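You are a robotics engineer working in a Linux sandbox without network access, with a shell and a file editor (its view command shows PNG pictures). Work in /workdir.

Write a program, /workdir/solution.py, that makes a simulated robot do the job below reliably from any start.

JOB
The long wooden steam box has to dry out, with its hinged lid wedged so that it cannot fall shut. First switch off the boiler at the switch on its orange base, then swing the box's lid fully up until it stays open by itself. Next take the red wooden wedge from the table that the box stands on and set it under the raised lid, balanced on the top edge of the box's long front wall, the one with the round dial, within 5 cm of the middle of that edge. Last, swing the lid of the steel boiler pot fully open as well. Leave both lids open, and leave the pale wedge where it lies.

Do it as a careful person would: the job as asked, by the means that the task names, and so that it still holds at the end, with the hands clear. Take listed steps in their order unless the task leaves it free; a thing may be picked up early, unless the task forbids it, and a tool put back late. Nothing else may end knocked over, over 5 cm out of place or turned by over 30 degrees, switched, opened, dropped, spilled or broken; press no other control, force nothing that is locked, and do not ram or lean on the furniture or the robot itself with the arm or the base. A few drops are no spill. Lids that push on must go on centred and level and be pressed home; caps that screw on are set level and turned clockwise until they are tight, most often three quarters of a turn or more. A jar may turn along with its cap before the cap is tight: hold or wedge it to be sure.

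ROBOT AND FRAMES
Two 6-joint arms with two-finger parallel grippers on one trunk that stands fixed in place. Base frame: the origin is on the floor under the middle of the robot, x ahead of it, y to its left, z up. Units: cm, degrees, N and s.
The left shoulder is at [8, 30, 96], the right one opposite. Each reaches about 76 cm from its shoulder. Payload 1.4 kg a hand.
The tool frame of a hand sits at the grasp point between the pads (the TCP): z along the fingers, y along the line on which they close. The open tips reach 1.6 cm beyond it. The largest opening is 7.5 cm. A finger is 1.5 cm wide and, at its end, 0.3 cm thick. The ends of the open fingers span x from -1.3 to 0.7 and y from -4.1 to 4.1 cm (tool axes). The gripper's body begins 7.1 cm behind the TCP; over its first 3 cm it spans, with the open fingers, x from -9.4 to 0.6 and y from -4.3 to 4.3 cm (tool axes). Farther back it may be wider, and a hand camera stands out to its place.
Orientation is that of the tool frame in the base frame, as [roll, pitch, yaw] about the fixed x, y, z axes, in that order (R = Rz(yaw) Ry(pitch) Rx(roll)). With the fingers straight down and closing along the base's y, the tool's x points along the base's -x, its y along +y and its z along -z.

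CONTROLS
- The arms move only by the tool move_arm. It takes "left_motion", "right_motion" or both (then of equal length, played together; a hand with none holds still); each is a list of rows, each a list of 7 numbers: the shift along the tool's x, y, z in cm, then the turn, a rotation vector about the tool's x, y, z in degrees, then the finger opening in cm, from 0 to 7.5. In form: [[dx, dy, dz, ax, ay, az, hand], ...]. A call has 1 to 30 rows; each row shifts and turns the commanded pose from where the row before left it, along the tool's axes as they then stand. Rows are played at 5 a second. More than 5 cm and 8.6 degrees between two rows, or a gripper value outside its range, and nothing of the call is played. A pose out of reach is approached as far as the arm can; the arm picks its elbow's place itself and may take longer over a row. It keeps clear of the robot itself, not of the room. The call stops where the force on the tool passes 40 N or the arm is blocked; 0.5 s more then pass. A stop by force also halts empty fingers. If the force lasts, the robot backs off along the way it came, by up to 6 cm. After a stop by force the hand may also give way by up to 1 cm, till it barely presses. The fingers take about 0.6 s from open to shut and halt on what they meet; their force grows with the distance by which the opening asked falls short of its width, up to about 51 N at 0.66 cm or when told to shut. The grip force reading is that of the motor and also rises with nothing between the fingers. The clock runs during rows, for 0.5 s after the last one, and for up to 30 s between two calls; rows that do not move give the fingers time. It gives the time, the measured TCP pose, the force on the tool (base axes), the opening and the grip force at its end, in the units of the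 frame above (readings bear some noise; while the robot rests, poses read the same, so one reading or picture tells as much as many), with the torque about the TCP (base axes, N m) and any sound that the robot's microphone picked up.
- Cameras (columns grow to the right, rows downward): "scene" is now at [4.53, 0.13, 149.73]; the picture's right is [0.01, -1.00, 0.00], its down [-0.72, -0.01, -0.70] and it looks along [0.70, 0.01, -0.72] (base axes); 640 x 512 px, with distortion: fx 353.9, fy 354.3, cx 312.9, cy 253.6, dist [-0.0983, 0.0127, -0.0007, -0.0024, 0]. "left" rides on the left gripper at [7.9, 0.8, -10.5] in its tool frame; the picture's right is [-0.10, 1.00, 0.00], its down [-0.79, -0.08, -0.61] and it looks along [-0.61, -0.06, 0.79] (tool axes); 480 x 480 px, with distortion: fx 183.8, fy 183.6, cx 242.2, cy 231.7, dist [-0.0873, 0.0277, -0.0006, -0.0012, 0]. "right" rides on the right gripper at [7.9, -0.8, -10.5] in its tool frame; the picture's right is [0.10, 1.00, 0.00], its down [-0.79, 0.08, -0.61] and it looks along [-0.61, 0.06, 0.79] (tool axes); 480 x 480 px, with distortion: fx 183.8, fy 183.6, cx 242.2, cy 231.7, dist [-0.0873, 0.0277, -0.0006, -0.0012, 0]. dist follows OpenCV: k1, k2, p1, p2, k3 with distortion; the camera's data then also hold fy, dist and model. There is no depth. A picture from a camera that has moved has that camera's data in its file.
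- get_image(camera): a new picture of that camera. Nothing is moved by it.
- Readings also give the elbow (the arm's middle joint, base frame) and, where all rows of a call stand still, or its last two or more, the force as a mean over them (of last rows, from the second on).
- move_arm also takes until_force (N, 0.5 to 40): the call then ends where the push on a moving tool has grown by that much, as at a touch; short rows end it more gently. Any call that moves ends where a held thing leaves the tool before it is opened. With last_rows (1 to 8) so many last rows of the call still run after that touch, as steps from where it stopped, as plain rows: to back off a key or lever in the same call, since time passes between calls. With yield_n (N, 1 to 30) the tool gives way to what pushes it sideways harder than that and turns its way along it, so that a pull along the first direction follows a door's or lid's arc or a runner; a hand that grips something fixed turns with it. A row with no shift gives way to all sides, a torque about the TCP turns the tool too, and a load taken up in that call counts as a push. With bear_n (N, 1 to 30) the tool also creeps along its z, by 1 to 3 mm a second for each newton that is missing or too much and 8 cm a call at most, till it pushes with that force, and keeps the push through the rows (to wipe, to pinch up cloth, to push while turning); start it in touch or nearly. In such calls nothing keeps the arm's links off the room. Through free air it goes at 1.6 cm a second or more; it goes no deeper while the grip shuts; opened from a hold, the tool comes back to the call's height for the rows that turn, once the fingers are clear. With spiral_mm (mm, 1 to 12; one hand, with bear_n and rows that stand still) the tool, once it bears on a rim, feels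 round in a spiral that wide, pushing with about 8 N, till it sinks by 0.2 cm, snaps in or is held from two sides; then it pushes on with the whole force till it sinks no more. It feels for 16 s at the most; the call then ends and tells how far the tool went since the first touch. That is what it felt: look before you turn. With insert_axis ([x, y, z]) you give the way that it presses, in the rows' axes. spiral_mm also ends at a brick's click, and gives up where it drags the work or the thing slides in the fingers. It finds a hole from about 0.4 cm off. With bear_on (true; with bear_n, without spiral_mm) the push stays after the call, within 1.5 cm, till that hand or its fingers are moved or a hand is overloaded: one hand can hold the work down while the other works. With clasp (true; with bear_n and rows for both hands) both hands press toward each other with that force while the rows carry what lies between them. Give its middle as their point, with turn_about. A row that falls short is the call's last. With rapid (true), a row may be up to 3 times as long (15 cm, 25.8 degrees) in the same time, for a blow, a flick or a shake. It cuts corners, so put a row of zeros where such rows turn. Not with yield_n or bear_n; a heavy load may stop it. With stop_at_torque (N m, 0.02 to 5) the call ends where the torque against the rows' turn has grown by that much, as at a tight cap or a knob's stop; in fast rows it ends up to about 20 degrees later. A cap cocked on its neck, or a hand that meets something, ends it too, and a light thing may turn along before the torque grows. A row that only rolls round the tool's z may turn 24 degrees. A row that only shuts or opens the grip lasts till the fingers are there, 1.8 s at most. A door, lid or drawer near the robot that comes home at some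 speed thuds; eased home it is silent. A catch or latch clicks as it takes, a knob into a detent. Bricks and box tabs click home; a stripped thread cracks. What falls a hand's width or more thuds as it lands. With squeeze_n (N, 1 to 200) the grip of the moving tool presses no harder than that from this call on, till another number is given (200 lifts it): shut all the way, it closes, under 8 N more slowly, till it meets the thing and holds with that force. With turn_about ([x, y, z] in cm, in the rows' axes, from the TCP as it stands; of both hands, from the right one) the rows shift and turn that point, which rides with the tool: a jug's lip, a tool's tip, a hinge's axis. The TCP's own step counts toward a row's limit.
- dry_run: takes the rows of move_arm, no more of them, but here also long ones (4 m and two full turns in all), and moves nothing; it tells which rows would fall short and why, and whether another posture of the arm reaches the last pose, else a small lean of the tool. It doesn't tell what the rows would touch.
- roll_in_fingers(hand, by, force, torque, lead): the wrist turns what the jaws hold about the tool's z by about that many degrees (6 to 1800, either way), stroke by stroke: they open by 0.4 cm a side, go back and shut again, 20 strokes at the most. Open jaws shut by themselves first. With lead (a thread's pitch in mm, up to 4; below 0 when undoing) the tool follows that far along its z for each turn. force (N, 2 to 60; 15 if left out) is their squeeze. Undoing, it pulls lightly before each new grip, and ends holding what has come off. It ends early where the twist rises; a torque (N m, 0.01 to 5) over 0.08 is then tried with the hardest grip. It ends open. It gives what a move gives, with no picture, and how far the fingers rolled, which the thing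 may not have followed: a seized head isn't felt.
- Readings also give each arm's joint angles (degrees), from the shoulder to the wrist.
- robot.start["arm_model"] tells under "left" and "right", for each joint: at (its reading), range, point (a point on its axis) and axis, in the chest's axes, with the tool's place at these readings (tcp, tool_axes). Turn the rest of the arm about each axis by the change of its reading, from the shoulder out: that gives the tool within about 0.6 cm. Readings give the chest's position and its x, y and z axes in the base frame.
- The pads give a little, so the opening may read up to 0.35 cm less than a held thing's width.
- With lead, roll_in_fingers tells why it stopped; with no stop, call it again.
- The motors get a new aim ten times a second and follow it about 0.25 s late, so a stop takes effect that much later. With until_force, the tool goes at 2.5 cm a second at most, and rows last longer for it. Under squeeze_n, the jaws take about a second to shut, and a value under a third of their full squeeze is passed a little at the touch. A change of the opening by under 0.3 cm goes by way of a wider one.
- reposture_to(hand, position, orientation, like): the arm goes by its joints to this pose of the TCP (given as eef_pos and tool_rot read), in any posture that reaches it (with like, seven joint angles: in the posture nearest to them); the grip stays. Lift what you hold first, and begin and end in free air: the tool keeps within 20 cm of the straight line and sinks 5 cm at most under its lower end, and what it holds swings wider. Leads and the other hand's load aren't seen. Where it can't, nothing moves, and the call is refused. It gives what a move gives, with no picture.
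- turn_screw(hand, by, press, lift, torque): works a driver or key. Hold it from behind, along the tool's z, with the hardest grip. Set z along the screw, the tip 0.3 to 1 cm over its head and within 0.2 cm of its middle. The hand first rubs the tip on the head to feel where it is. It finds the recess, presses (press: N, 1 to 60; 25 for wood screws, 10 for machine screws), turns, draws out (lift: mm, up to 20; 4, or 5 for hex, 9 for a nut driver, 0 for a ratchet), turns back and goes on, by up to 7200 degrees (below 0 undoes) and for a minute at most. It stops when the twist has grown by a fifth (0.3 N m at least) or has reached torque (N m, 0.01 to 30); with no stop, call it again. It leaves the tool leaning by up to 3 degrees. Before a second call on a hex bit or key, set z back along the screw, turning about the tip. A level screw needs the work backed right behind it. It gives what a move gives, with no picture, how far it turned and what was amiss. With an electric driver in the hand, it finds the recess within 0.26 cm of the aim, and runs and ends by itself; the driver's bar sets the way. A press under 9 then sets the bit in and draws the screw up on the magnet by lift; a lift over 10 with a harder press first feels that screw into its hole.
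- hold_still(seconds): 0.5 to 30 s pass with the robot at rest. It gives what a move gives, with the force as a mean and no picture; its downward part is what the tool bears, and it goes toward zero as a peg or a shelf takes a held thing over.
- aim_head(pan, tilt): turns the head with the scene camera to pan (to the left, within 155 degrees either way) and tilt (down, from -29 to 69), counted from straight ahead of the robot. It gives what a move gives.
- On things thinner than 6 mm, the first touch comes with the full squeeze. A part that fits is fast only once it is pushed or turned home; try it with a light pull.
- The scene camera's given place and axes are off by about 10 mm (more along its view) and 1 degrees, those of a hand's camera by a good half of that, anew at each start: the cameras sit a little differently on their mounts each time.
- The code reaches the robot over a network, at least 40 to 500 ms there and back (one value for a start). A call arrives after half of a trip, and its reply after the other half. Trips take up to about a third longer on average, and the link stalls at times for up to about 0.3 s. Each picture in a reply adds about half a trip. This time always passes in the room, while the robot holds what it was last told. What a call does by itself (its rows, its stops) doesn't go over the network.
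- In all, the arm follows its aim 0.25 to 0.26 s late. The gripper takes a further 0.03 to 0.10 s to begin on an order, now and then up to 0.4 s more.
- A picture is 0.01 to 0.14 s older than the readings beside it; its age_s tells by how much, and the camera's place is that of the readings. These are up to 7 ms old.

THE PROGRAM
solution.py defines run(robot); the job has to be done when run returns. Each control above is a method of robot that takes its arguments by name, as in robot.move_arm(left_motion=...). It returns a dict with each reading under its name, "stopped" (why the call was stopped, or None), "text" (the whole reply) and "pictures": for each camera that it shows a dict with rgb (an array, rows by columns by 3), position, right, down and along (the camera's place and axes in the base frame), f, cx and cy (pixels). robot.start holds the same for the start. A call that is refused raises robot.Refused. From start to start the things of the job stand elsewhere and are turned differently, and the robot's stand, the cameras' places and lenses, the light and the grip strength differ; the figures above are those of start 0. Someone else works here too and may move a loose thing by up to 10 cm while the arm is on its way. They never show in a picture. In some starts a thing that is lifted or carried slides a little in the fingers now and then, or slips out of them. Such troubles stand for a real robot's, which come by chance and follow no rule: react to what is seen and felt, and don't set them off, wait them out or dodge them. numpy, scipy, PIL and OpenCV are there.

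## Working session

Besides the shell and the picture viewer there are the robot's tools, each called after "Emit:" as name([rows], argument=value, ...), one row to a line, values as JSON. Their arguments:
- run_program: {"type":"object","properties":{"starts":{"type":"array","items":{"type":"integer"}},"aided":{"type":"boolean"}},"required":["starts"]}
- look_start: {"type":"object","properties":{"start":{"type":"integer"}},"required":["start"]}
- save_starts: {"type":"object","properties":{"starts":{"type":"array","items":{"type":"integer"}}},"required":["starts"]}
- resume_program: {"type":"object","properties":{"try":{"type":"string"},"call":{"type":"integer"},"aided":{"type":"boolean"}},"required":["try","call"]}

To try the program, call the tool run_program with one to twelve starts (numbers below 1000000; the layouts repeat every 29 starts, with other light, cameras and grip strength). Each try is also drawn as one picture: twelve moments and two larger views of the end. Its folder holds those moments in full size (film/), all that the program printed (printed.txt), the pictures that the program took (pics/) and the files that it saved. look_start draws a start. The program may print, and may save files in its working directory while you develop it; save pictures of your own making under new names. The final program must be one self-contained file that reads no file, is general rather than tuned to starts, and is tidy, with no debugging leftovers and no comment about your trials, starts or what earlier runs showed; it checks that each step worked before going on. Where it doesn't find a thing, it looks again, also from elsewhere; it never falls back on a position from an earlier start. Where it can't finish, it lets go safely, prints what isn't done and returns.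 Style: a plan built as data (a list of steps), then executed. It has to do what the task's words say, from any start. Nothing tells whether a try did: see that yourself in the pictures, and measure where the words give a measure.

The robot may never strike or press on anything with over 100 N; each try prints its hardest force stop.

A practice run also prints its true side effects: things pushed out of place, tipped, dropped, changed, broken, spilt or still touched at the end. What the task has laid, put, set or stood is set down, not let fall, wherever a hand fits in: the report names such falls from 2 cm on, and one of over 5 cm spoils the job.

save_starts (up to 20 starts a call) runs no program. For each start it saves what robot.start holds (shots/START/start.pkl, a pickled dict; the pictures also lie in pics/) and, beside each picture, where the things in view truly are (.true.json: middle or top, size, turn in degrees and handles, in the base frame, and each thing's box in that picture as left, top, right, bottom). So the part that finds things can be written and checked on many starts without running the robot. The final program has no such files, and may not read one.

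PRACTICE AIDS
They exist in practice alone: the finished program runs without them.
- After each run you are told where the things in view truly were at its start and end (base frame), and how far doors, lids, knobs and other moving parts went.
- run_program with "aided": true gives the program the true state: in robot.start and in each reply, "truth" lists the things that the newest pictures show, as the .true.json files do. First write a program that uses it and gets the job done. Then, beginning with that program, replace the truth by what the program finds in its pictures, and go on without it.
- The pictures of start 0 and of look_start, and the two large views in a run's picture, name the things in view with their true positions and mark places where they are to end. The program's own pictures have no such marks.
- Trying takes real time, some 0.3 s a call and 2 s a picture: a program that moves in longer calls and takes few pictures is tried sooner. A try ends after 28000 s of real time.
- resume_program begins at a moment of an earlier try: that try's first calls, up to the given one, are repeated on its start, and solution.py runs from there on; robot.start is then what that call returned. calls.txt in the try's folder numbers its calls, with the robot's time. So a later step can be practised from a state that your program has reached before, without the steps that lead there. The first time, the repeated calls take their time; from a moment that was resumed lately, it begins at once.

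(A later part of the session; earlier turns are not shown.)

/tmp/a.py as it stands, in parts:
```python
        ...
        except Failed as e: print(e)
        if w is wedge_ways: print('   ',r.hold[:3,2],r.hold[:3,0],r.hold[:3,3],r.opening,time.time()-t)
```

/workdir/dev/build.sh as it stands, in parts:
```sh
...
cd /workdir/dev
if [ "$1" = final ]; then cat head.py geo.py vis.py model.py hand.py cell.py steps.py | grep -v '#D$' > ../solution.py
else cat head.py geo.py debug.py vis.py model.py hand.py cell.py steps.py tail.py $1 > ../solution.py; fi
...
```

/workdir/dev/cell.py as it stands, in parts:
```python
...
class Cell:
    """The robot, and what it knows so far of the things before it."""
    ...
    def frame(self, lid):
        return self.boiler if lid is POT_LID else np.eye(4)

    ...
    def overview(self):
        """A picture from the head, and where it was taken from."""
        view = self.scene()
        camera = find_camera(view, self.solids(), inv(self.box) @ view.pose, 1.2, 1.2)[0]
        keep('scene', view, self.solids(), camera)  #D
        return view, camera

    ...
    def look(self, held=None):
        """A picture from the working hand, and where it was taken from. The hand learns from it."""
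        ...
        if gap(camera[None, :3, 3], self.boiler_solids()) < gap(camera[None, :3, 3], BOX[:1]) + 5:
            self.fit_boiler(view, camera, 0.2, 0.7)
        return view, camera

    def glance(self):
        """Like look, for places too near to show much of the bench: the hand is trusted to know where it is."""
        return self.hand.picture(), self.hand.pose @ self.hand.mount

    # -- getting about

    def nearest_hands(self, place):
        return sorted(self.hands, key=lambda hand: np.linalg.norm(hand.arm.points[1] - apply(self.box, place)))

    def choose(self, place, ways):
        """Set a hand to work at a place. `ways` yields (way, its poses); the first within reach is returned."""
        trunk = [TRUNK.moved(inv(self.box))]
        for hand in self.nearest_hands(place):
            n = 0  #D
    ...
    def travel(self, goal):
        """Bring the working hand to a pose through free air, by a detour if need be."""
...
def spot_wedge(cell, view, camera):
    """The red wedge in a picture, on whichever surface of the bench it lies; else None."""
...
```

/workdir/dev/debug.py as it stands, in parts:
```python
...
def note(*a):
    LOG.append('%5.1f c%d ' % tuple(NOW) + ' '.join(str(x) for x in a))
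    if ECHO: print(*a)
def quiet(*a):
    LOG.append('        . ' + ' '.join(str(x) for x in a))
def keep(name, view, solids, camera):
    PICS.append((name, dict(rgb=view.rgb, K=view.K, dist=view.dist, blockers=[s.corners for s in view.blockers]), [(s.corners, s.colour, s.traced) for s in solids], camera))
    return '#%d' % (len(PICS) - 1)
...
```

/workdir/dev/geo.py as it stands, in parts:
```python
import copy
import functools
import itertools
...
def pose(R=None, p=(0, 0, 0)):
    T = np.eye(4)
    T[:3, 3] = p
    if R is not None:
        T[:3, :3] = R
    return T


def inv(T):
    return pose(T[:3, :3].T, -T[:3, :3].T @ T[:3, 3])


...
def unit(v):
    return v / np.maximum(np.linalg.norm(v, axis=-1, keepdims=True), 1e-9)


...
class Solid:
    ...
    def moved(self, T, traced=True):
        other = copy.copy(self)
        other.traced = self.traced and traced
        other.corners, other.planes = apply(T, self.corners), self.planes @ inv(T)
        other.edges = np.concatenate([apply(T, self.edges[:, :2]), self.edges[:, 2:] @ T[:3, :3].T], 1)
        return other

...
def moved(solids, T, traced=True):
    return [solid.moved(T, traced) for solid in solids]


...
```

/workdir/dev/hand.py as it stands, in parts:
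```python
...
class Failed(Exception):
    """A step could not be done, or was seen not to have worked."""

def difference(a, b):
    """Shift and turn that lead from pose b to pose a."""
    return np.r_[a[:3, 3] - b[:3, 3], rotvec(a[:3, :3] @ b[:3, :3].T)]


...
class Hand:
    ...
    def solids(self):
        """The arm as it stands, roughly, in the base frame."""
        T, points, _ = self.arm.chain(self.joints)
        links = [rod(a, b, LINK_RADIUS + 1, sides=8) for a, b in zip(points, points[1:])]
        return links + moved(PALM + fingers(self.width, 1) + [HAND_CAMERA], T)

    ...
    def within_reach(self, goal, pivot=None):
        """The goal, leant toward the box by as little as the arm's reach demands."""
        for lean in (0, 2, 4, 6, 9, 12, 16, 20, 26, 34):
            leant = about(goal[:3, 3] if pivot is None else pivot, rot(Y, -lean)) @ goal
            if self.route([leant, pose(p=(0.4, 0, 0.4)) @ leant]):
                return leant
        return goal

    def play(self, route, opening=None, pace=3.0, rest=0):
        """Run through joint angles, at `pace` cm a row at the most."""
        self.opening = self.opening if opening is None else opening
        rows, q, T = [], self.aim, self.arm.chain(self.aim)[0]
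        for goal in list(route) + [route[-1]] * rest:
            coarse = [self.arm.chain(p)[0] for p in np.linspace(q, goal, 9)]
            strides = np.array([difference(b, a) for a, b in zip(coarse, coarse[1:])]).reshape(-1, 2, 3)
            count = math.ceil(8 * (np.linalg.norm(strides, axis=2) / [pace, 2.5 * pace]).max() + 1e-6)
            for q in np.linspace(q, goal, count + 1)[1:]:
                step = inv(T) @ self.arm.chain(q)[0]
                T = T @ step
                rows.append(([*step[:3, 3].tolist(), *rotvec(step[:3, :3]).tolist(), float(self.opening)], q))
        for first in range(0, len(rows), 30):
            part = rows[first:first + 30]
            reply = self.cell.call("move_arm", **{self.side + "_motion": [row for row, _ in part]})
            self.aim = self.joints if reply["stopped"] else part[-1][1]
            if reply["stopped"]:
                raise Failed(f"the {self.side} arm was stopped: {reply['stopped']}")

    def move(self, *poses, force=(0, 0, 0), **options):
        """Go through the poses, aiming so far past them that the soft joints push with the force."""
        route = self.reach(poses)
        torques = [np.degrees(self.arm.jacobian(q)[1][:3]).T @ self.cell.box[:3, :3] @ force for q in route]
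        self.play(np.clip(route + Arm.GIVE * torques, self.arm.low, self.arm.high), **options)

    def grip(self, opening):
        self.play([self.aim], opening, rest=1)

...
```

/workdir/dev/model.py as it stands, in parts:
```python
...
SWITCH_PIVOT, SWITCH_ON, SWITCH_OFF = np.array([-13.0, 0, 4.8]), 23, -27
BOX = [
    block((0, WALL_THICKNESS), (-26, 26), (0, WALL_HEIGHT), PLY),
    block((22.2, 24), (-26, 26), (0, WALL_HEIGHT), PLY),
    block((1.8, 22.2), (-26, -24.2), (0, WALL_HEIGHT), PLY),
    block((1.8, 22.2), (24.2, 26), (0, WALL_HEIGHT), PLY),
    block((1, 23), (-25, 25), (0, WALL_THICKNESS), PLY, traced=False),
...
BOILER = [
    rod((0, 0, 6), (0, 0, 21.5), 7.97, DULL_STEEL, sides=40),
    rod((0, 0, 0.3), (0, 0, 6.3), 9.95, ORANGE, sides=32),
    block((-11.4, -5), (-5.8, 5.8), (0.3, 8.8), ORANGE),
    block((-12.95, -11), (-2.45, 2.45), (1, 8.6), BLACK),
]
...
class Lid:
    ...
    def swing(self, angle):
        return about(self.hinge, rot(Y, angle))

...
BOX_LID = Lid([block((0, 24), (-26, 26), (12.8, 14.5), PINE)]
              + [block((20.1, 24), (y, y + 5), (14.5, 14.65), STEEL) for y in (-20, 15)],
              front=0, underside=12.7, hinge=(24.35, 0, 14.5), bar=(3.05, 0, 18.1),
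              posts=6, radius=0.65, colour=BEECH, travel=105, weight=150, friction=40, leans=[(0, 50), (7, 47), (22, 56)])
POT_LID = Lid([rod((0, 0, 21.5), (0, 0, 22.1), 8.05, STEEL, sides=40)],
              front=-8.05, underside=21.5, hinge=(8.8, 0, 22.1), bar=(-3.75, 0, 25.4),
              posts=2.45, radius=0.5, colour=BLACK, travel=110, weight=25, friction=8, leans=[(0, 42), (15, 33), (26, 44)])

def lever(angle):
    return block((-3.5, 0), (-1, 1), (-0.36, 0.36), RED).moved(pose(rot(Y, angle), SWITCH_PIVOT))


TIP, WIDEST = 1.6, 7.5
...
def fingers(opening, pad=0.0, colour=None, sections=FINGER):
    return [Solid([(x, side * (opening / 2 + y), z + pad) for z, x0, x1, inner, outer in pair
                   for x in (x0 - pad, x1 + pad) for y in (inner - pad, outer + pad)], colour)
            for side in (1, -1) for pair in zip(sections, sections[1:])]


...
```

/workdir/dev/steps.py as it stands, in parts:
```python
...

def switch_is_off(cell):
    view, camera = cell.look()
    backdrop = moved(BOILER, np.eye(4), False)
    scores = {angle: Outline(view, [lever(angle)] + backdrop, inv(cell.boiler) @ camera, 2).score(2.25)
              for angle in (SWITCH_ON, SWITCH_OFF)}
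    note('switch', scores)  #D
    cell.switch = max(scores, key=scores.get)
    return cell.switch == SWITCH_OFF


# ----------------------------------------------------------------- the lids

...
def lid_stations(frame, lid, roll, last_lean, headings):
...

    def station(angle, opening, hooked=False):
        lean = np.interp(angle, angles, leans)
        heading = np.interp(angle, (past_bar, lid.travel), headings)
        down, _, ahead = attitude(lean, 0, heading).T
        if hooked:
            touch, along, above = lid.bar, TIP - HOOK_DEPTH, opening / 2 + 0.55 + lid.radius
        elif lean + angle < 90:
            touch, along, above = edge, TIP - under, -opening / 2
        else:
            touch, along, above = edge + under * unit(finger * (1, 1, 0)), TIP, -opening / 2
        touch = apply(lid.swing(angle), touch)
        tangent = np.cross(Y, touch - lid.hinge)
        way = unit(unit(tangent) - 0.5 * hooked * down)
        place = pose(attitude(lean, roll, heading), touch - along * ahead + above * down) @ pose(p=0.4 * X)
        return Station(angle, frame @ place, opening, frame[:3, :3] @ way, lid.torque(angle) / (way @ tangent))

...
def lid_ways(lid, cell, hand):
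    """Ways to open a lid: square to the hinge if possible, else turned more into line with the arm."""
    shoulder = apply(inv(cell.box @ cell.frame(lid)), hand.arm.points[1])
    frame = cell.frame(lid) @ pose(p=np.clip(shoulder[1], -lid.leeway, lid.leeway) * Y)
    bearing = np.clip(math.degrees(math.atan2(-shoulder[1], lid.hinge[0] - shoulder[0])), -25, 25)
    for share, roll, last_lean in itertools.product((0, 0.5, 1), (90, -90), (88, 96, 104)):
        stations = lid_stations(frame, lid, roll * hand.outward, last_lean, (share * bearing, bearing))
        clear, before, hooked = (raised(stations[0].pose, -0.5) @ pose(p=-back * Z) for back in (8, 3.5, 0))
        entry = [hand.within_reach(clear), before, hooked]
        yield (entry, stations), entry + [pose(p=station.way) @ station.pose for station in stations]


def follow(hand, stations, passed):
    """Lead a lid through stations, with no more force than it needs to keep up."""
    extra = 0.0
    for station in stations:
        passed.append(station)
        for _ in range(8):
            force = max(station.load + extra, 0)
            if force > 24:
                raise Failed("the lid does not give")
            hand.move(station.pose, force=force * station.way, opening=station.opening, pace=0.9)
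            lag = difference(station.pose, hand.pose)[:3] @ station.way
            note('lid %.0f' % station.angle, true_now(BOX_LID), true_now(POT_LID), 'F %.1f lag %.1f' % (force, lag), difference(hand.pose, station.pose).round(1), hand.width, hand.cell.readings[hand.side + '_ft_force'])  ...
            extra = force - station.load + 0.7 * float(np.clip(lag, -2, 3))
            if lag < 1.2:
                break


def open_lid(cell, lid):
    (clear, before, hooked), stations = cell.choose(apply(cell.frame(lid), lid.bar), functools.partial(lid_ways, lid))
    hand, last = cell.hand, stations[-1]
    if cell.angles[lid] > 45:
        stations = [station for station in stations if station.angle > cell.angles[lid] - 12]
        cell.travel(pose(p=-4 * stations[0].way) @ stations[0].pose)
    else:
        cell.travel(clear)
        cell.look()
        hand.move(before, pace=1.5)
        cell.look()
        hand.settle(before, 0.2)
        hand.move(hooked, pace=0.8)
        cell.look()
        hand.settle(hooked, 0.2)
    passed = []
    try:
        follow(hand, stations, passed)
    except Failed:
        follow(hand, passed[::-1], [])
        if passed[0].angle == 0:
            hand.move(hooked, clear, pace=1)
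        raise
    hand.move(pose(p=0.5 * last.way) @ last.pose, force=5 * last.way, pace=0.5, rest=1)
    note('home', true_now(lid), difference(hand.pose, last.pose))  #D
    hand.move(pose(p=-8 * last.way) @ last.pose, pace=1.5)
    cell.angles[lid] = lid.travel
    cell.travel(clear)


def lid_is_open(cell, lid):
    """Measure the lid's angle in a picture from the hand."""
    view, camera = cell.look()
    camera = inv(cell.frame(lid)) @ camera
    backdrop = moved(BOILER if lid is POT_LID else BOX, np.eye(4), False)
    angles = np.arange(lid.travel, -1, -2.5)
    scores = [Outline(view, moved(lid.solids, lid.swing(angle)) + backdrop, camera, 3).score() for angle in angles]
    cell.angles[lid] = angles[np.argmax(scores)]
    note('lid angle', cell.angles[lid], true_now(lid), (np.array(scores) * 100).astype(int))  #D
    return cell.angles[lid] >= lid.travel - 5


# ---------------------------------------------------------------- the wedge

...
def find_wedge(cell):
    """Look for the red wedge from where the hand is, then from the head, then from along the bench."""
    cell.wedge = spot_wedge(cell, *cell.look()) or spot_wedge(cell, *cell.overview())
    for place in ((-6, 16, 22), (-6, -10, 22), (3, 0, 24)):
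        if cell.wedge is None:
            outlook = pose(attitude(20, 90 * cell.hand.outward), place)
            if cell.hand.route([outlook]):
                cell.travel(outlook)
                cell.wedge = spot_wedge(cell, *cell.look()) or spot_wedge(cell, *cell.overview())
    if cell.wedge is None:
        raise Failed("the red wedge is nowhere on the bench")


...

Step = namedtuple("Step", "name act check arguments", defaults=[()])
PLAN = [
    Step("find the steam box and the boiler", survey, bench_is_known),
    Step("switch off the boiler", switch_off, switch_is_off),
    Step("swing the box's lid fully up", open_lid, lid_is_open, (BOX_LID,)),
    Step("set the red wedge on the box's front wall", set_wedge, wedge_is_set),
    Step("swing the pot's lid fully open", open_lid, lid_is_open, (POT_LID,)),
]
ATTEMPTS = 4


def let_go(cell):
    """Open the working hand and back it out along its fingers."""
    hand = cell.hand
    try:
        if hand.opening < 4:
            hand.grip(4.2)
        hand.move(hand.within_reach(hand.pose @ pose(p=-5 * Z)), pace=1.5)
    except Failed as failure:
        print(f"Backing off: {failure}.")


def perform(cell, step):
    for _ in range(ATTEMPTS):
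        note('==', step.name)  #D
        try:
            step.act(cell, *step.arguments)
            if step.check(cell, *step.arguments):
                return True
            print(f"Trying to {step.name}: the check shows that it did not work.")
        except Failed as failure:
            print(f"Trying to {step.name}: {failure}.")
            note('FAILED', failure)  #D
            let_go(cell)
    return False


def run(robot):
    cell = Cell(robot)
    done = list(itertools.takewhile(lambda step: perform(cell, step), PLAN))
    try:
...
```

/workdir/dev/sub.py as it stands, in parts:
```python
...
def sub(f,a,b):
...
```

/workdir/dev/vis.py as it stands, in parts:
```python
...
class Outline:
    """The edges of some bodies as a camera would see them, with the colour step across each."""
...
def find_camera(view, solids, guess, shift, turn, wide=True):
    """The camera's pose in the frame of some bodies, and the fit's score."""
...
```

```bash
cd /workdir/dev && python3 - <<'E'
from sub import *
sub('model.py','weight=25, friction=8','weight=11, friction=6')
sub('hand.py','''def difference(a, b):''','''class Slipped(Failed):
    """What lay between the fingers has left them."""


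def difference(a, b):''')
sub('hand.py','''            if reply["stopped"]:
                raise Failed(''','''            if "left the tool" in str(reply["stopped"]):
                raise Slipped(f"it slipped out of the {self.side} hand")
            if reply["stopped"]:
                raise Failed(''')
sub('geo.py','import copy\n','import contextlib\nimport copy\n')
sub('cell.py','''    # -- getting about
''','''    def sights(self):
        """A look from the working hand, then one from the head; one that shows too little is left out."""
        for source in (self.look, self.overview):
            with contextlib.suppress(Failed):
                yield source()

    # -- getting about
''')
sub('cell.py','''        camera = find_camera(view, self.solids(), inv(self.box) @ view.pose, 1.2, 1.2)[0]
        keep('scene', view, self.solids(), camera)  #D
''','''        camera, score = find_camera(view, self.solids(), inv(self.box) @ view.pose, 1.3, 1.3)
        note('overview', keep('scene', view, self.solids(), camera), round(score, 2))  #D
        if score < 0.4:
            raise Failed("the head's camera does not make out the bench")
''')
sub('steps.py','''    def station(angle, opening, hooked=False):
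        lean = np.interp(angle, angles, leans)
''','''    def station(angle, opening, hooked=False):
        lean = np.interp(angle, angles, leans)
        opening = min(opening + 0.4 * (abs(lean + angle - 95) // 10), WIDEST)
''')
sub('steps.py','''    for share, roll, last_lean in itertools.product((0, 0.5, 1), (90, -90), (88, 96, 104)):''','''    for margin, roll, share, last_lean in itertools.product((1.5, 0.4), (90, -90), (0, 0.5, 1), (88, 96, 104)):''')
sub('steps.py','''        yield (entry, stations), entry + [pose(p=station.way) @ station.pose for station in stations]''','''        farther = pose(p=margin * frame[:3, :3] @ unit(lid.bar - shoulder))
        quiet('way', margin, roll, share, last_lean)  #D
        yield (entry, stations), entry + [farther @ station.pose for station in stations]''')
sub('steps.py','''            hand.move(station.pose, force=force * station.way, opening=station.opening, pace=0.9)
''','''            try:
                hand.move(station.pose, force=force * station.way, opening=station.opening, pace=0.9)
            except Slipped:  # the lid had only brushed the second finger
                continue
''')
sub('steps.py','''    hand.move(pose(p=-8 * last.way) @ last.pose, pace=1.5)
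    cell.angles[lid] = lid.travel
    cell.travel(clear)
''','''    short = difference(last.pose, hand.pose)[:3] @ last.way
    hand.move(pose(p=-8 * last.way) @ last.pose, pace=1.5)
    cell.angles[lid] = lid.travel
    cell.travel(clear)
    if short > 1:
        raise Failed("the lid ended short of its stop")
''')
s=open('steps.py').read()
a=s.index('def lid_is_open'); b=s.index('# ---------------------------------------------------------------- the wedge')
s=s[:a]+'''def lid_is_open(cell, lid):
    shapes = {angle: moved(lid.solids, lid.swing(angle)) for angle in np.arange(lid.travel, -1, -2.5)}
    cell.angles[lid] = seen_angle(cell, cell.frame(lid), shapes, BOILER if lid is POT_LID else BOX)
    if cell.angles[lid] >= lid.travel - 7.5:
        cell.angles[lid] = lid.travel
    return cell.angles[lid] == lid.travel


'''+s[b:]
a=s.index('def switch_is_off'); b=s.index('# ----------------------------------------------------------------- the lids')
s=s[:a]+'''def switch_is_off(cell):
    cell.switch = seen_angle(cell, cell.boiler, {angle: [lever(angle)] for angle in (SWITCH_ON, SWITCH_OFF)}, BOILER)
    return cell.switch == SWITCH_OFF


'''+s[b:]
a=s.index('Step = namedtuple')
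s=s[:a]+'''Step = namedtuple("Step", "name act check arguments", defaults=[()])
PLAN = [
    Step("find the steam box and the boiler", survey, bench_is_known),
    Step("switch off the boiler", switch_off, switch_is_off),
    Step("swing the box's lid fully up", open_lid, lid_is_open, (BOX_LID,)),
    Step("set the red wedge on the box's front wall", set_wedge, wedge_is_set),
    Step("swing the pot's lid fully open", open_lid, lid_is_open, (POT_LID,)),
]
ATTEMPTS = 4


def let_go(cell):
    """Open the working hand and back it out along its fingers."""
    hand = cell.hand
    if hand.opening < 4:
        hand.grip(4.2)
    hand.move(hand.within_reach(hand.pose @ pose(p=-5 * Z)), pace=1.5)


def attempt(purpose, action, *arguments):
    """What an action returns, or False, with the reason printed, where it fails."""
    try:
        return action(*arguments)
    except Failed as failure:
        print(f"Trying to {purpose}: {failure}.")
        note('FAILED', purpose, failure)  #D
        return False


def perform(cell, step):
    for _ in range(ATTEMPTS):
        note('==', step.name)  #D
        if attempt(step.name, step.act, cell, *step.arguments) is False:
            attempt("let go", let_go, cell)
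        elif attempt(step.name, step.check, cell, *step.arguments):
            return True
        else: print('check failed', step.name)  #D
    return False


def run(robot):
    cell = Cell(robot)
    done = list(itertools.takewhile(functools.partial(perform, cell), PLAN))
    attempt("draw back", cell.rest)
    note('== review')  #D
    for step in PLAN:
        if step not in done:
            print(f"Not done: {step.name}.")
        elif not attempt("take a last look", step.check, cell, *step.arguments):
            print(f"Done, but not seen to hold at the end: {step.name}.")
'''
s=s.replace('spot_wedge(cell, *cell.look()) or spot_wedge(cell, *cell.overview())','seen_wedge(cell)')
open('steps.py','w').write(s)
s=open('cell.py').read()
s+='''

def seen_wedge(cell):
    return next(filter(None, (spot_wedge(cell, *sight) for sight in cell.sights())), None)


def seen_angle(cell, frame, shapes, backdrop):
    """The angle of a moving part, as that of its shapes which a picture bears out best."""
    backdrop = moved(backdrop, np.eye(4), traced=False)
    for view, camera in cell.sights():
        outlines = {angle: Outline(view, solids + backdrop, inv(frame) @ camera, 2) for angle, solids in shapes.items()}
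        sizes = [len(outline) for outline in outlines.values()]
        score, angle = max((outline.score(), angle) for angle, outline in outlines.items())
        note('angle', angle, round(score, 2), min(sizes), max(sizes), [int(100 * o.score()) for o in outlines.values()])  #D
        if score > 0.45 and min(sizes) > 0.15 * max(sizes):
            return angle
    raise Failed("no camera shows how it stands")
'''
open('cell.py','w').write(s)
E
sed -i "s/        if w is wedge_ways: print/        if 'way' in LOG[-2]: print(LOG[-2])\n        if w is wedge_ways: print/" /tmp/a.py; python3 /tmp/a.py | grep -B1 'way\|---'; ./build.sh
```

```text
--- 0
1245 ../solution.pyTraceback (most recent call last):
  File "/tmp/a.py", line 22, in <module>
    if 'way' in LOG[-2]: print(LOG[-2])
                ~~~^^^^
IndexError: list index out of range
```

Emit:
run_program(starts=[1,6,9,12,17,47], aided=true)

```text
start 1: the program ran to its end; ended at 281 s after 149 calls; force stops 0; side effects: none; picture: runs/009_start1/film.png
truly, at the start (base frame, cm): steam boiler switch middle [42.9, -33.0, 77.9], turned to 50.0 degrees (shut 0.0, open 50.0); steam box lid middle [57.9, 8.0, 86.0], turned to -0.0 degrees (shut 0.0, open 105.0); padauk wedge middle [41.2, 29.9, 73.5], turned 0.0 degrees; boiler lid middle [57.7, -33.0, 94.7], turned to -0.0 degrees (shut 0.0, open 110.0); pine wedge middle [41.5, -11.1, 73.5], turned 0.0 degrees
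truly, at the end (base frame, cm): steam boiler switch middle [43.0, -33.0, 76.3], turned to -0.0 degrees (shut 0.0, open 50.0); steam box lid middle [72.7, 8.0, 99.1], turned to 105.0 degrees (shut 0.0, open 105.0); padauk wedge middle [47.1, 6.7, 86.1], turned 0.0 degrees; boiler lid middle [69.6, -33.0, 102.7], turned to 110.0 degrees (shut 0.0, open 110.0); pine wedge middle [41.5, -11.1, 73.5], turned 0.0 degrees
truly, parts that move: steam boiler switch turns from 0 (shut) to 50 (open) degrees: 50 at the start, -0 to 50 on the way, -0 at the end; steam box lid turns from 0 (shut) to 105 (open) degrees: -0 at the start, -0 to 105 on the way, 105 at the end; boiler lid turns from 0 (shut) to 110 (open) degrees: -0 at the start, -0 to 110 on the way, 110 at the end
Trying to swing the pot's lid fully open: no camera shows how it stands.
check failed swing the pot's lid fully open
Trying to swing the pot's lid fully open: no camera shows how it stands.
check failed swing the pot's lid fully open
Trying to swing the pot's lid fully open: no camera shows how it stands.
check failed swing the pot's lid fully open
Trying to swing the pot's lid fully open: no camera shows how it stands.
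check failed swing the pot's lid fully open
Not done: swing the pot's lid fully open.

start 6: the program ran to its end; ended at 260 s after 182 calls; force stops 1, the hardest at 40 N; side effects: none; picture: runs/009_start6/film.png
truly, at the start (base frame, cm): steam boiler switch middle [47.9, -28.0, 77.9], turned to 50.0 degrees (shut 0.0, open 50.0); steam box lid middle [62.9, 13.0, 86.0], turned to -0.0 degrees (shut 0.0, open 105.0); padauk wedge middle [46.2, 20.7, 73.5], turned 0.0 degrees; boiler lid middle [62.7, -28.0, 94.7], turned to -0.0 degrees (shut 0.0, open 110.0); pine wedge middle [46.5, -20.3, 73.5], turned 0.0 degrees
truly, at the end (base frame, cm): steam boiler switch middle [48.0, -28.0, 76.3], turned to -0.0 degrees (shut 0.0, open 50.0); steam box lid middle [77.7, 13.0, 99.1], turned to 105.0 degrees (shut 0.0, open 105.0); padauk wedge middle [52.2, 11.8, 86.1], turned 0.0 degrees; boiler lid middle [74.6, -28.0, 102.7], turned to 110.0 degrees (shut 0.0, open 110.0); pine wedge middle [46.5, -20.3, 73.5], turned 0.0 degrees
truly, parts that move: steam boiler switch turns from 0 (shut) to 50 (open) degrees: 50 at the start, -0 to 50 on the way, -0 at the end; steam box lid turns from 0 (shut) to 105 (open) degrees: -0 at the start, -0 to 105 on the way, 105 at the end; boiler lid turns from 0 (shut) to 110 (open) degrees: -0 at the start, -0 to 110 on the way, 110 at the end
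Trying to swing the box's lid fully up: the left arm was stopped: stopped in row 12 (left hand): the arm was blocked (hand on something outside); the commanded pose is now the measured one.
Trying to swing the box's lid fully up: the left arm was stopped: stopped in row 6 (left hand): the force on the tool passed its limit at 40 N (the readings are from after the stop); the commanded pose is now the measured one.
Trying to swing the pot's lid fully open: no camera shows how it stands.
check failed swing the pot's lid fully open
Trying to swing the pot's lid fully open: no camera shows how it stands.
check failed swing the pot's lid fully open
Trying to swing the pot's lid fully open: no camera shows how it stands.
check failed swing the pot's lid fully open
Trying to swing the pot's lid fully open: no camera shows how it stands.
check failed swing the pot's lid fully open
Not done: swing the pot's lid fully open.

start 9: the program ran to its end; ended at 334 s after 189 calls; force stops 0; side effects: none; picture: runs/009_start9/film.png
truly, at the start (base frame, cm): steam boiler switch middle [42.9, -28.0, 77.9], turned to 50.0 degrees (shut 0.0, open 50.0); steam box lid middle [57.9, 13.0, 86.0], turned to -0.0 degrees (shut 0.0, open 105.0); padauk wedge middle [41.2, 35.4, 73.5], turned 0.0 degrees; boiler lid middle [57.7, -28.0, 94.7], turned to -0.0 degrees (shut 0.0, open 110.0); pine wedge middle [41.5, -5.6, 73.5], turned 0.0 degrees
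truly, at the end (base frame, cm): steam boiler switch middle [43.0, -28.0, 76.3], turned to -0.0 degrees (shut 0.0, open 50.0); steam box lid middle [72.7, 13.0, 99.1], turned to 105.0 degrees (shut 0.0, open 105.0); padauk wedge middle [46.9, 11.5, 86.1], turned 0.0 degrees; boiler lid middle [69.6, -28.0, 102.7], turned to 110.0 degrees (shut 0.0, open 110.0); pine wedge middle [41.5, -5.6, 73.5], turned 0.0 degrees
truly, parts that move: steam boiler switch turns from 0 (shut) to 50 (open) degrees: 50 at the start, -0 to 50 on the way, -0 at the end; steam box lid turns from 0 (shut) to 105 (open) degrees: -0 at the start, -0 to 105 on the way, 105 at the end; boiler lid turns from 0 (shut) to 110 (open) degrees: -0 at the start, -0 to 110 on the way, 110 at the end
Trying to set the red wedge on the box's front wall: it slipped out of the left hand.
Trying to set the red wedge on the box's front wall: it slipped out of the left hand.
Trying to swing the pot's lid fully open: no camera shows how it stands.
check failed swing the pot's lid fully open
Trying to swing the pot's lid fully open: no camera shows how it stands.
check failed swing the pot's lid fully open
Trying to swing the pot's lid fully open: no camera shows how it stands.
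check failed swing the pot's lid fully open
Trying to swing the pot's lid fully open: no camera shows how it stands.
check failed swing the pot's lid fully open
Not done: swing the pot's lid fully open.

start 12: the program ran to its end; ended at 131 s after 94 calls; force stops 0; side effects: none; picture: runs/009_start12/film.png
truly, at the start (base frame, cm): steam boiler switch middle [47.9, -18.0, 77.9], turned to 50.0 degrees (shut 0.0, open 50.0); steam box lid middle [62.9, 23.0, 86.0], turned to -0.0 degrees (shut 0.0, open 105.0); padauk wedge middle [46.2, 30.2, 73.5], turned 0.0 degrees; boiler lid middle [62.7, -18.0, 94.7], turned to -0.0 degrees (shut 0.0, open 110.0); pine wedge middle [46.5, -10.8, 73.5], turned 0.0 degrees
truly, at the end (base frame, cm): steam boiler switch middle [48.0, -18.0, 76.3], turned to 0.1 degrees (shut 0.0, open 50.0); steam box lid middle [62.9, 23.0, 86.0], turned to -0.0 degrees (shut 0.0, open 105.0); padauk wedge middle [46.2, 30.2, 73.5], turned 0.0 degrees; boiler lid middle [62.7, -18.0, 94.7], turned to -0.0 degrees (shut 0.0, open 110.0); pine wedge middle [46.5, -10.8, 73.5], turned 0.0 degrees
truly, parts that move: steam boiler switch turns from 0 (shut) to 50 (open) degrees: 50 at the start, 0.1 to 50 on the way, 0.1 at the end; steam box lid turns from 0 (shut) to 105 (open) degrees: -0 at the start, -0 to 21.2 on the way, -0 at the end; boiler lid turns from 0 (shut) to 110 (open) degrees: -0 at the start, -0 to -0 on the way, -0 at the end
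Trying to swing the box's lid fully up: the left arm was stopped: stopped in row 2 (left hand): the arm was blocked (hand on something outside); the commanded pose is now the measured one.
Trying to swing the box's lid fully up: the left arm was stopped: stopped in row 2 (left hand): the arm was blocked (hand on something outside); the commanded pose is now the measured one.
Trying to swing the box's lid fully up: the left arm was stopped: stopped in row 11 (left hand): the arm was blocked (hand on something outside); the commanded pose is now the measured one.
Trying to swing the box's lid fully up: the left arm was stopped: stopped in row 11 (left hand): the arm was blocked (hand on something outside); the commanded pose is now the measured one.
Not done: swing the box's lid fully up.
Not done: set the red wedge on the box's front wall.
Not done: swing the pot's lid fully open.

start 17: the program ran to its end; ended at 219 s after 152 calls; force stops 1, the hardest at 40 N; side effects: none; picture: runs/009_start17/film.png
truly, at the start (base frame, cm): steam boiler switch middle [47.9, -28.0, 77.9], turned to 50.0 degrees (shut 0.0, open 50.0); steam box lid middle [62.9, 13.0, 86.0], turned to -0.0 degrees (shut 0.0, open 105.0); padauk wedge middle [46.2, 36.5, 73.5], turned 0.0 degrees; boiler lid middle [62.7, -28.0, 94.7], turned to -0.0 degrees (shut 0.0, open 110.0); pine wedge middle [46.5, -4.5, 73.5], turned 0.0 degrees
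truly, at the end (base frame, cm): steam boiler switch middle [48.0, -28.0, 76.3], turned to -0.0 degrees (shut 0.0, open 50.0); steam box lid middle [77.7, 13.0, 99.1], turned to 105.0 degrees (shut 0.0, open 105.0); padauk wedge middle [51.8, 12.0, 86.1], turned -1.0 degrees; boiler lid middle [74.6, -28.0, 102.7], turned to 110.0 degrees (shut 0.0, open 110.0); pine wedge middle [46.5, -4.5, 73.5], turned 0.0 degrees
truly, parts that move: steam boiler switch turns from 0 (shut) to 50 (open) degrees: 50 at the start, -0 to 50 on the way, -0 at the end; steam box lid turns from 0 (shut) to 105 (open) degrees: -0 at the start, -0 to 105 on the way, 105 at the end; boiler lid turns from 0 (shut) to 110 (open) degrees: -0 at the start, -0 to 110 on the way, 110 at the end
Trying to switch off the boiler: the right arm was stopped: stopped in row 9 (right hand): the force on the tool passed its limit at 40 N (the readings are from after the stop); the commanded pose is now the measured one.
Trying to swing the pot's lid fully open: no camera shows how it stands.
check failed swing the pot's lid fully open
Trying to swing the pot's lid fully open: no camera shows how it stands.
check failed swing the pot's lid fully open
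Trying to swing the pot's lid fully open: no camera shows how it stands.
check failed swing the pot's lid fully open
Trying to swing the pot's lid fully open: no camera shows how it stands.
check failed swing the pot's lid fully open
Not done: swing the pot's lid fully open.

start 47: the program ran to its end; ended at 275 s after 141 calls; force stops 0; side effects: none; picture: runs/009_start47/film.png
truly, at the start (base frame, cm): steam boiler switch middle [57.2, 17.6, 77.9], turned to 50.0 degrees (shut 0.0, open 50.0); steam box lid middle [38.8, 57.2, 86.0], turned to -0.0 degrees (shut 0.0, open 105.0); padauk wedge middle [11.7, 60.7, 73.5], turned 45.0 degrees; boiler lid middle [67.7, 28.1, 94.7], turned to -0.0 degrees (shut 0.0, open 110.0); pine wedge middle [40.9, 31.9, 73.5], turned 45.0 degrees
truly, at the end (base frame, cm): steam boiler switch middle [57.2, 17.6, 76.3], turned to 0.1 degrees (shut 0.0, open 50.0); steam box lid middle [49.3, 67.7, 99.1], turned to 105.0 degrees (shut 0.0, open 105.0); padauk wedge middle [32.3, 48.4, 86.1], turned 45.0 degrees; boiler lid middle [76.1, 36.5, 102.7], turned to 110.0 degrees (shut 0.0, open 110.0); pine wedge middle [40.9, 31.9, 73.5], turned 45.0 degrees
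truly, parts that move: steam boiler switch turns from 0 (shut) to 50 (open) degrees: 50 at the start, 0.1 to 50 on the way, 0.1 at the end; steam box lid turns from 0 (shut) to 105 (open) degrees: -0 at the start, -0 to 105 on the way, 105 at the end; boiler lid turns from 0 (shut) to 110 (open) degrees: -0 at the start, -0 to 110 on the way, 110 at the end
Trying to swing the pot's lid fully open: no camera shows how it stands.
check failed swing the pot's lid fully open
Trying to swing the pot's lid fully open: no camera shows how it stands.
check failed swing the pot's lid fully open
Trying to swing the pot's lid fully open: no camera shows how it stands.
check failed swing the pot's lid fully open
Trying to swing the pot's lid fully open: no camera shows how it stands.
check failed swing the pot's lid fully open
Not done: swing the pot's lid fully open.
```

```bash
cd /workdir; cat > dev/lg.sh <<'E'
#!/bin/bash
sed -E 's/ +/ /g; s/; the commanded pose is now the measured one//' /workdir/runs/$1/log.txt | grep -v '^ \.' | grep -v ' boiler 0\| calib ' | cut -c1-${2:-190}
E
chmod +x dev/lg.sh; dev/lg.sh 009_start12 | sed -n '/== swing the box/,$p' | head -64; echo; dev/lg.sh 009_start17 | sed -n '/== switch/,/== swing/p'; echo;  dev/lg.sh 009_start6 | grep -B6 -A3 '!! .* stopped'
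```

```text
 22.7 c9 == swing the box's lid fully up
 22.7 c9 chose left 1 [ 6. -1. 52. -29. 91. -89.] [ 17. 52. 144. -11. 103. -77.]
 22.7 c9 travel (0, 0, 0) [6.17 6.17 7.96]
 26.4 c10 look #5 [0.71] [-0.03 0.04 -0.01 -0.07 0.22 -0.06]
 26.4 c10 travel (-3, 0, 3) [4.02 4.02 5.05]
 31.8 c11 look #6 [0.68] [-0.03 -0.09 -0.12 0.8 0.6 0.25]
 33.9 c12 look #7 [0.61] [ 0.02 -0.05 0.02 0.12 0.18 0.03]
 35.2 c13 settled [-0.09 -0.11 0.04 0.03 -0.1 -0.04] dq [-0.37 0.75 -0.6 -0.5 -0.47 -0.29]
 36.8 c14 look #8 [0.59] [ 0.05 -0.05 -0.01 -0.06 0.24 0.08]
 38.3 c15 settled [-0.15 -0.13 0.04 -0.04 0.09 -0.11] dq [-0.35 0.67 -0.74 -0.2 -0.21 -0.33]
 41.1 c16 lid 0 0.0 -0.0 F 8.9 lag -0.3 [ 0.4 -0.1 0.2 0.1 -1.2 -0.1] 7.43 [-2.1, -0.8, -10.5]
 42.0 c17 lid 4 3.5 -0.0 F 8.6 lag -0.0 [ 0.3 -0.1 -0.1 0.2 -1.2 0. ] 7.43 [-4.0, -0.4, -10.5]
 43.0 c18 lid 9 7.4 -0.0 F 8.5 lag 0.1 [ 0.1 -0. -0.2 0.2 -0.6 0.1] 7.43 [-3.3, -0.6, -13.8]
 44.5 c19 !! thud stopped in row 2 (left hand): the arm was blocked (hand on something outside)
 48.0 c20 lid 13 12.3 -0.0 F 8.7 lag -0.5 [-0.5 0.1 0.9 1.3 -1.8 1.1] 7.35 [-19.2, -0.9, -1.6]
 49.2 c21 lid 9 19.1 -0.0 F 8.4 lag -4.5 [ 1.4 0.1 4.3 0.8 -9.3 1.4] 7.44 [-13.9, -0.4, -1.9]
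 50.6 c22 lid 4 21.2 -0.0 F 7.1 lag -6.6 [ 2.6 -0.1 6.1 0.6 -12.1 1.4] 7.44 [-8.0, -1.3, 1.8]
 52.1 c23 lid 0 15.5 -0.0 F 5.7 lag -5.8 [ 2.7 -0.2 5.2 0.6 -10.6 1. ] 7.43 [-10.2, -0.2, 1.0]
 55.8 c24 !! thud None
 55.8 c24 FAILED swing the box's lid fully up the left arm was stopped: stopped in row 2 (left hand): the arm was blocked (hand on something outside)
 57.3 c25 == swing the box's lid fully up
 57.3 c25 chose left 1 [ 6. -2. 53. -31. 90. -88.] [ 17. 52. 144. -12. 103. -77.]
 57.3 c25 travel (0, 0, 0) [7.78 5.05 5.05]
 58.4 c26 look #9 [0.68] [-0.01 -0.03 -0.06 0.12 0.05 -0.06]
 60.4 c27 look #10 [0.68] [-0.02 0.05 -0.09 0.15 0.1 -0.01]
 65.0 c32 settled [ 1.69 -0.33 1.96 -1.63 -6.29 -0.03] dq [ 0.17 -1.24 1.34 6.99 -1. 1.85]
 66.5 c33 look #11 [0.68] [-0.02 -0.11 0.06 0.38 -0.13 0.43]
 71.3 c38 settled [ 0.9 -0.13 2.78 -0.17 -4.76 0.84] dq [-2.34 3.95 1.18 3.25 -3.24 1.46]
 74.7 c39 lid 0 -0.0 -0.0 F 8.9 lag -3.1 [ 1.1 -0.3 2.9 0.6 -5.5 0.5] 7.48 [-16.6, -0.9, 1.3]
 76.1 c40 !! None stopped in row 2 (left hand): the arm was blocked (hand on something outside)
 78.7 c41 lid 4 0.0 -0.0 F 8.9 lag -1.5 [ 1. -0.3 1.2 0.2 -3.8 -0.3] 7.48 [-4.2, -1.6, -9.9]
 80.1 c42 lid 0 -0.0 -0.0 F 7.9 lag -3.0 [ 1.1 -0.3 2.8 -0. -4.2 -0.2] 7.48 [-8.4, -0.5, 3.9]
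 84.3 c43 FAILED swing the box's lid fully up the left arm was stopped: stopped in row 2 (left hand): the arm was blocked (hand on something outside)
 85.7 c44 == swing the box's lid fully up
 85.7 c44 chose left 1 [ 6. -2. 53. -31. 90. -88.] [ 17. 52. 144. -12. 102. -77.]
 85.7 c44 travel (0, 0, 0) [8.35 5.05 5.05]
 86.7 c45 look #12 [0.69] [ 0.01 -0.07 -0.02 -0.02 0. -0.02]
 88.8 c46 look #13 [0.63] [-0.01 0.03 -0.01 0.12 0.06 -0.03]
 91.8 c49 settled [ 0.1 -0.04 0.11 -0.19 -0.29 -0.01] dq [ 0.15 0.82 -0.29 1.97 -0.3 0.79]
 93.4 c50 look #14 [0.6] [ 0.04 0.05 -0.04 -0.07 0.12 0.06]
 97.2 c54 settled [ 0.17 -0.04 0.06 -0.07 -0.09 -0.2 ] dq [ 0.07 0.38 0.12 1.44 -0.26 1. ]
100.7 c55 !! None stopped in row 12 (left hand): the arm was blocked (hand on something outside)
103.9 c56 !! None stopped in row 11 (left hand): the arm was blocked (hand on something outside)
103.9 c56 FAILED swing the box's lid fully up the left arm was stopped: stopped in row 11 (left hand): the arm was blocked (hand on something outside)
105.3 c57 == swing the box's lid fully up
105.3 c57 chose left 1 [ 6. -2. 53. -31. 90. -88.] [ 17. 52. 144. -12. 102. -77.]
105.3 c57 travel (0, 0, 0) [2.57 2.57 5.05]
106.2 c58 look #15 [0.67] [-0.01 0.26 -0.1 0.15 0.06 0.32]
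108.2 c59 look #16 [0.62] [-0.01 -0.08 0.01 0. 0.06 -0.12]
112.9 c64 settled [ 0.35 -0.1 0.36 -0.49 -1.02 0.1 ] dq [-0.34 0.61 -0.05 2.65 -1. 0.41]
114.5 c65 look #17 [0.59] [ 0.06 -0.03 0.07 -0.01 -0.01 0.03]
119.2 c70 settled [ 0.22 -0.08 0.12 -0.08 -0.33 0.02] dq [-0.19 0.72 0.14 1.64 -0.97 0.73]
122.6 c71 !! None stopped in row 12 (left hand): the arm was blocked (hand on something outside)
125.9 c72 !! None stopped in row 11 (left hand): the arm was blocked (hand on something outside)
125.9 c72 FAILED swing the box's lid fully up the left arm was stopped: stopped in row 11 (left hand): the arm was blocked (hand on something outside)
127.3 c73 travel (0, 0, 0) [2.66 2.66 7.96]
130.7 c74 == review
130.7 c74 look #18 [0.74] [-0.1 -0.01 0.01 -0. 0.25 -0.03]
130.7 c74 angle -27 0.69 42 44 [10, 68]

 0.0 c0 == switch off the boiler
 0.0 c0 chose right 1 [ 4. 1. 137. -29. 93. 3.] [ 5. 25. 144. -10. 94. 4.]
 0.0 c0 look #1 [0.76] [-1.05 0.03 0.17 2.49 1.9 -6.2 ]
 0.0 c0 travel (0, 0, 0) [4.46 4.43 5.12]
 9.5 c1 look #2 [0.8] [-0.16 -0.08 -0.33 0.04 0.54 -0.3 ]
 12.0 c2 look #3 [0.71] [0.01 0.18 0.06 0.03 0.35 0.17]
 13.5 c3 settled [-0.05 0.15 0.01 -0.03 0.21 -0.04] dq [-0.3 0.42 -0.2 -0.58 -0.23 -0.44]
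 16.1 c4 !! click stopped in row 9 (right hand): the force on the tool passed its limit at 40 N (the readings are from after the stop)
 19.5 c6 FAILED switch off the boiler the right arm was stopped: stopped in row 9 (right hand): the force on the tool passed its limit at 40 N (the readings are from after the stop)
 20.9 c7 == switch off the boiler
 20.9 c7 chose right 1 [ 5. 1. 137. -31. 96. -1.] [ 6. 26. 143. -12. 96. -0.]
 20.9 c7 travel (0, 0, 0) [9.11 5.25 5.25]
 21.8 c8 look #4 [0.79] [-0.06 0.18 0.02 0.02 -0.11 0.32]
 24.6 c9 look #5 [0.7] [-0.03 0.02 0.01 -0.06 0.2 -0.03]
 26.9 c11 settled [ 0.11 -0.07 0.1 -0.1 -0.21 -0.25] dq [-0.46 0.39 -0.54 -0.01 -0.51 -0.27]
 29.2 c12 press 1 [-0.19 -0.03 0.11 -0.1 0.59 -0.23] -0.0
 30.4 c13 press 3 [-0.31 0.05 -0. -0.03 0.69 -0.06] -0.0
 31.8 c14 press 6 [-0.31 0.05 0. -0.02 0.59 -0.06] -0.0
 33.1 c15 press 9 [-0.35 0.08 -0.06 0.05 0.5 0.01] -0.0
 37.3 c17 look #6 [0.78] [-0.01 -0.18 -0.04 -0.02 0.02 -0.35]
 37.3 c17 angle -27 0.67 37 58 [10, 67]
 37.3 c17 == swing the box's lid fully up

 41.5 c16 lid 13 9.4 -0.0 F 8.7 lag 1.1 [-0.4 0. -1. 0.1 1.2 0.2] 7.44 [-7.4, 0.0, -9.6]
 42.8 c17 lid 18 16.5 -0.0 F 9.3 lag 0.0 [-0.1 0.1 0. 0.4 -0.6 0.6] 7.43 [-1.9, -2.3, -7.2]
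 43.9 c18 lid 22 22.2 -0.0 F 9.1 lag -0.5 [ 0.2 0. 0.5 0.4 -1.5 0.6] 7.44 [-5.0, -2.7, -8.0]
 45.0 c19 lid 22 21.3 -0.0 F 7.8 lag -0.4 [ 0.1 -0.1 0.4 0.3 -1.9 0.6] 4.45 [-5.9, 0.8, -8.1]
 46.5 c20 lid 27 25.5 -0.0 F 7.3 lag 0.2 [-0.1 -0. -0.1 0.2 -0.3 0.6] 4.12 [-5.4, -0.5, -6.1]
 48.0 c21 lid 32 29.1 -0.0 F 8.3 lag 0.7 [-0.3 -0. -0.6 0.6 0.6 0.3] 4.12 [-8.2, 1.9, -7.7]
 49.5 c22 !! None stopped in row 2 (left hand): the arm was blocked (hand on something outside)
 53.1 c23 !! None stopped in row 12 (left hand): the arm was blocked (hand on something outside)
 53.1 c23 FAILED swing the box's lid fully up the left arm was stopped: stopped in row 12 (left hand): the arm was blocked (hand on something outside)
 54.5 c24 == swing the box's lid fully up
 54.5 c24 chose left 1 [ 14. 8. 42. -27. 91. -85.] [ 35. 58. 132. -4. 117. -60.]
 54.5 c24 travel (0, 0, 0) [7.23 3.99 4.8 ]
 56.3 c25 !! thud None
 56.3 c25 look #9 [0.6] [0.12 0.2 0. 0.26 0.03 0.27]
 58.7 c26 look #10 [0.58] [-0.02 -0.06 -0.03 0.2 0.07 -0.09]
 64.0 c31 settled [ 1.1 -0.71 1.14 -2.88 -4.28 0.03] dq [ 0.95 -2.07 1.65 6.04 -1.63 1.76]
 66.0 c32 !! None stopped in row 6 (left hand): the force on the tool passed its limit at 40 N (the readings are from after the stop)
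 66.0 c32 FAILED swing the box's lid fully up the left arm was stopped: stopped in row 6 (left hand): the force on the tool passed its limit at 40 N (the readings are from after the stop)
 67.5 c33 == swing the box's lid fully up
 67.5 c33 chose left 1 [ 14. 8. 42. -27. 91. -84.] [ 35. 58. 132. -4. 117. -60.]
```

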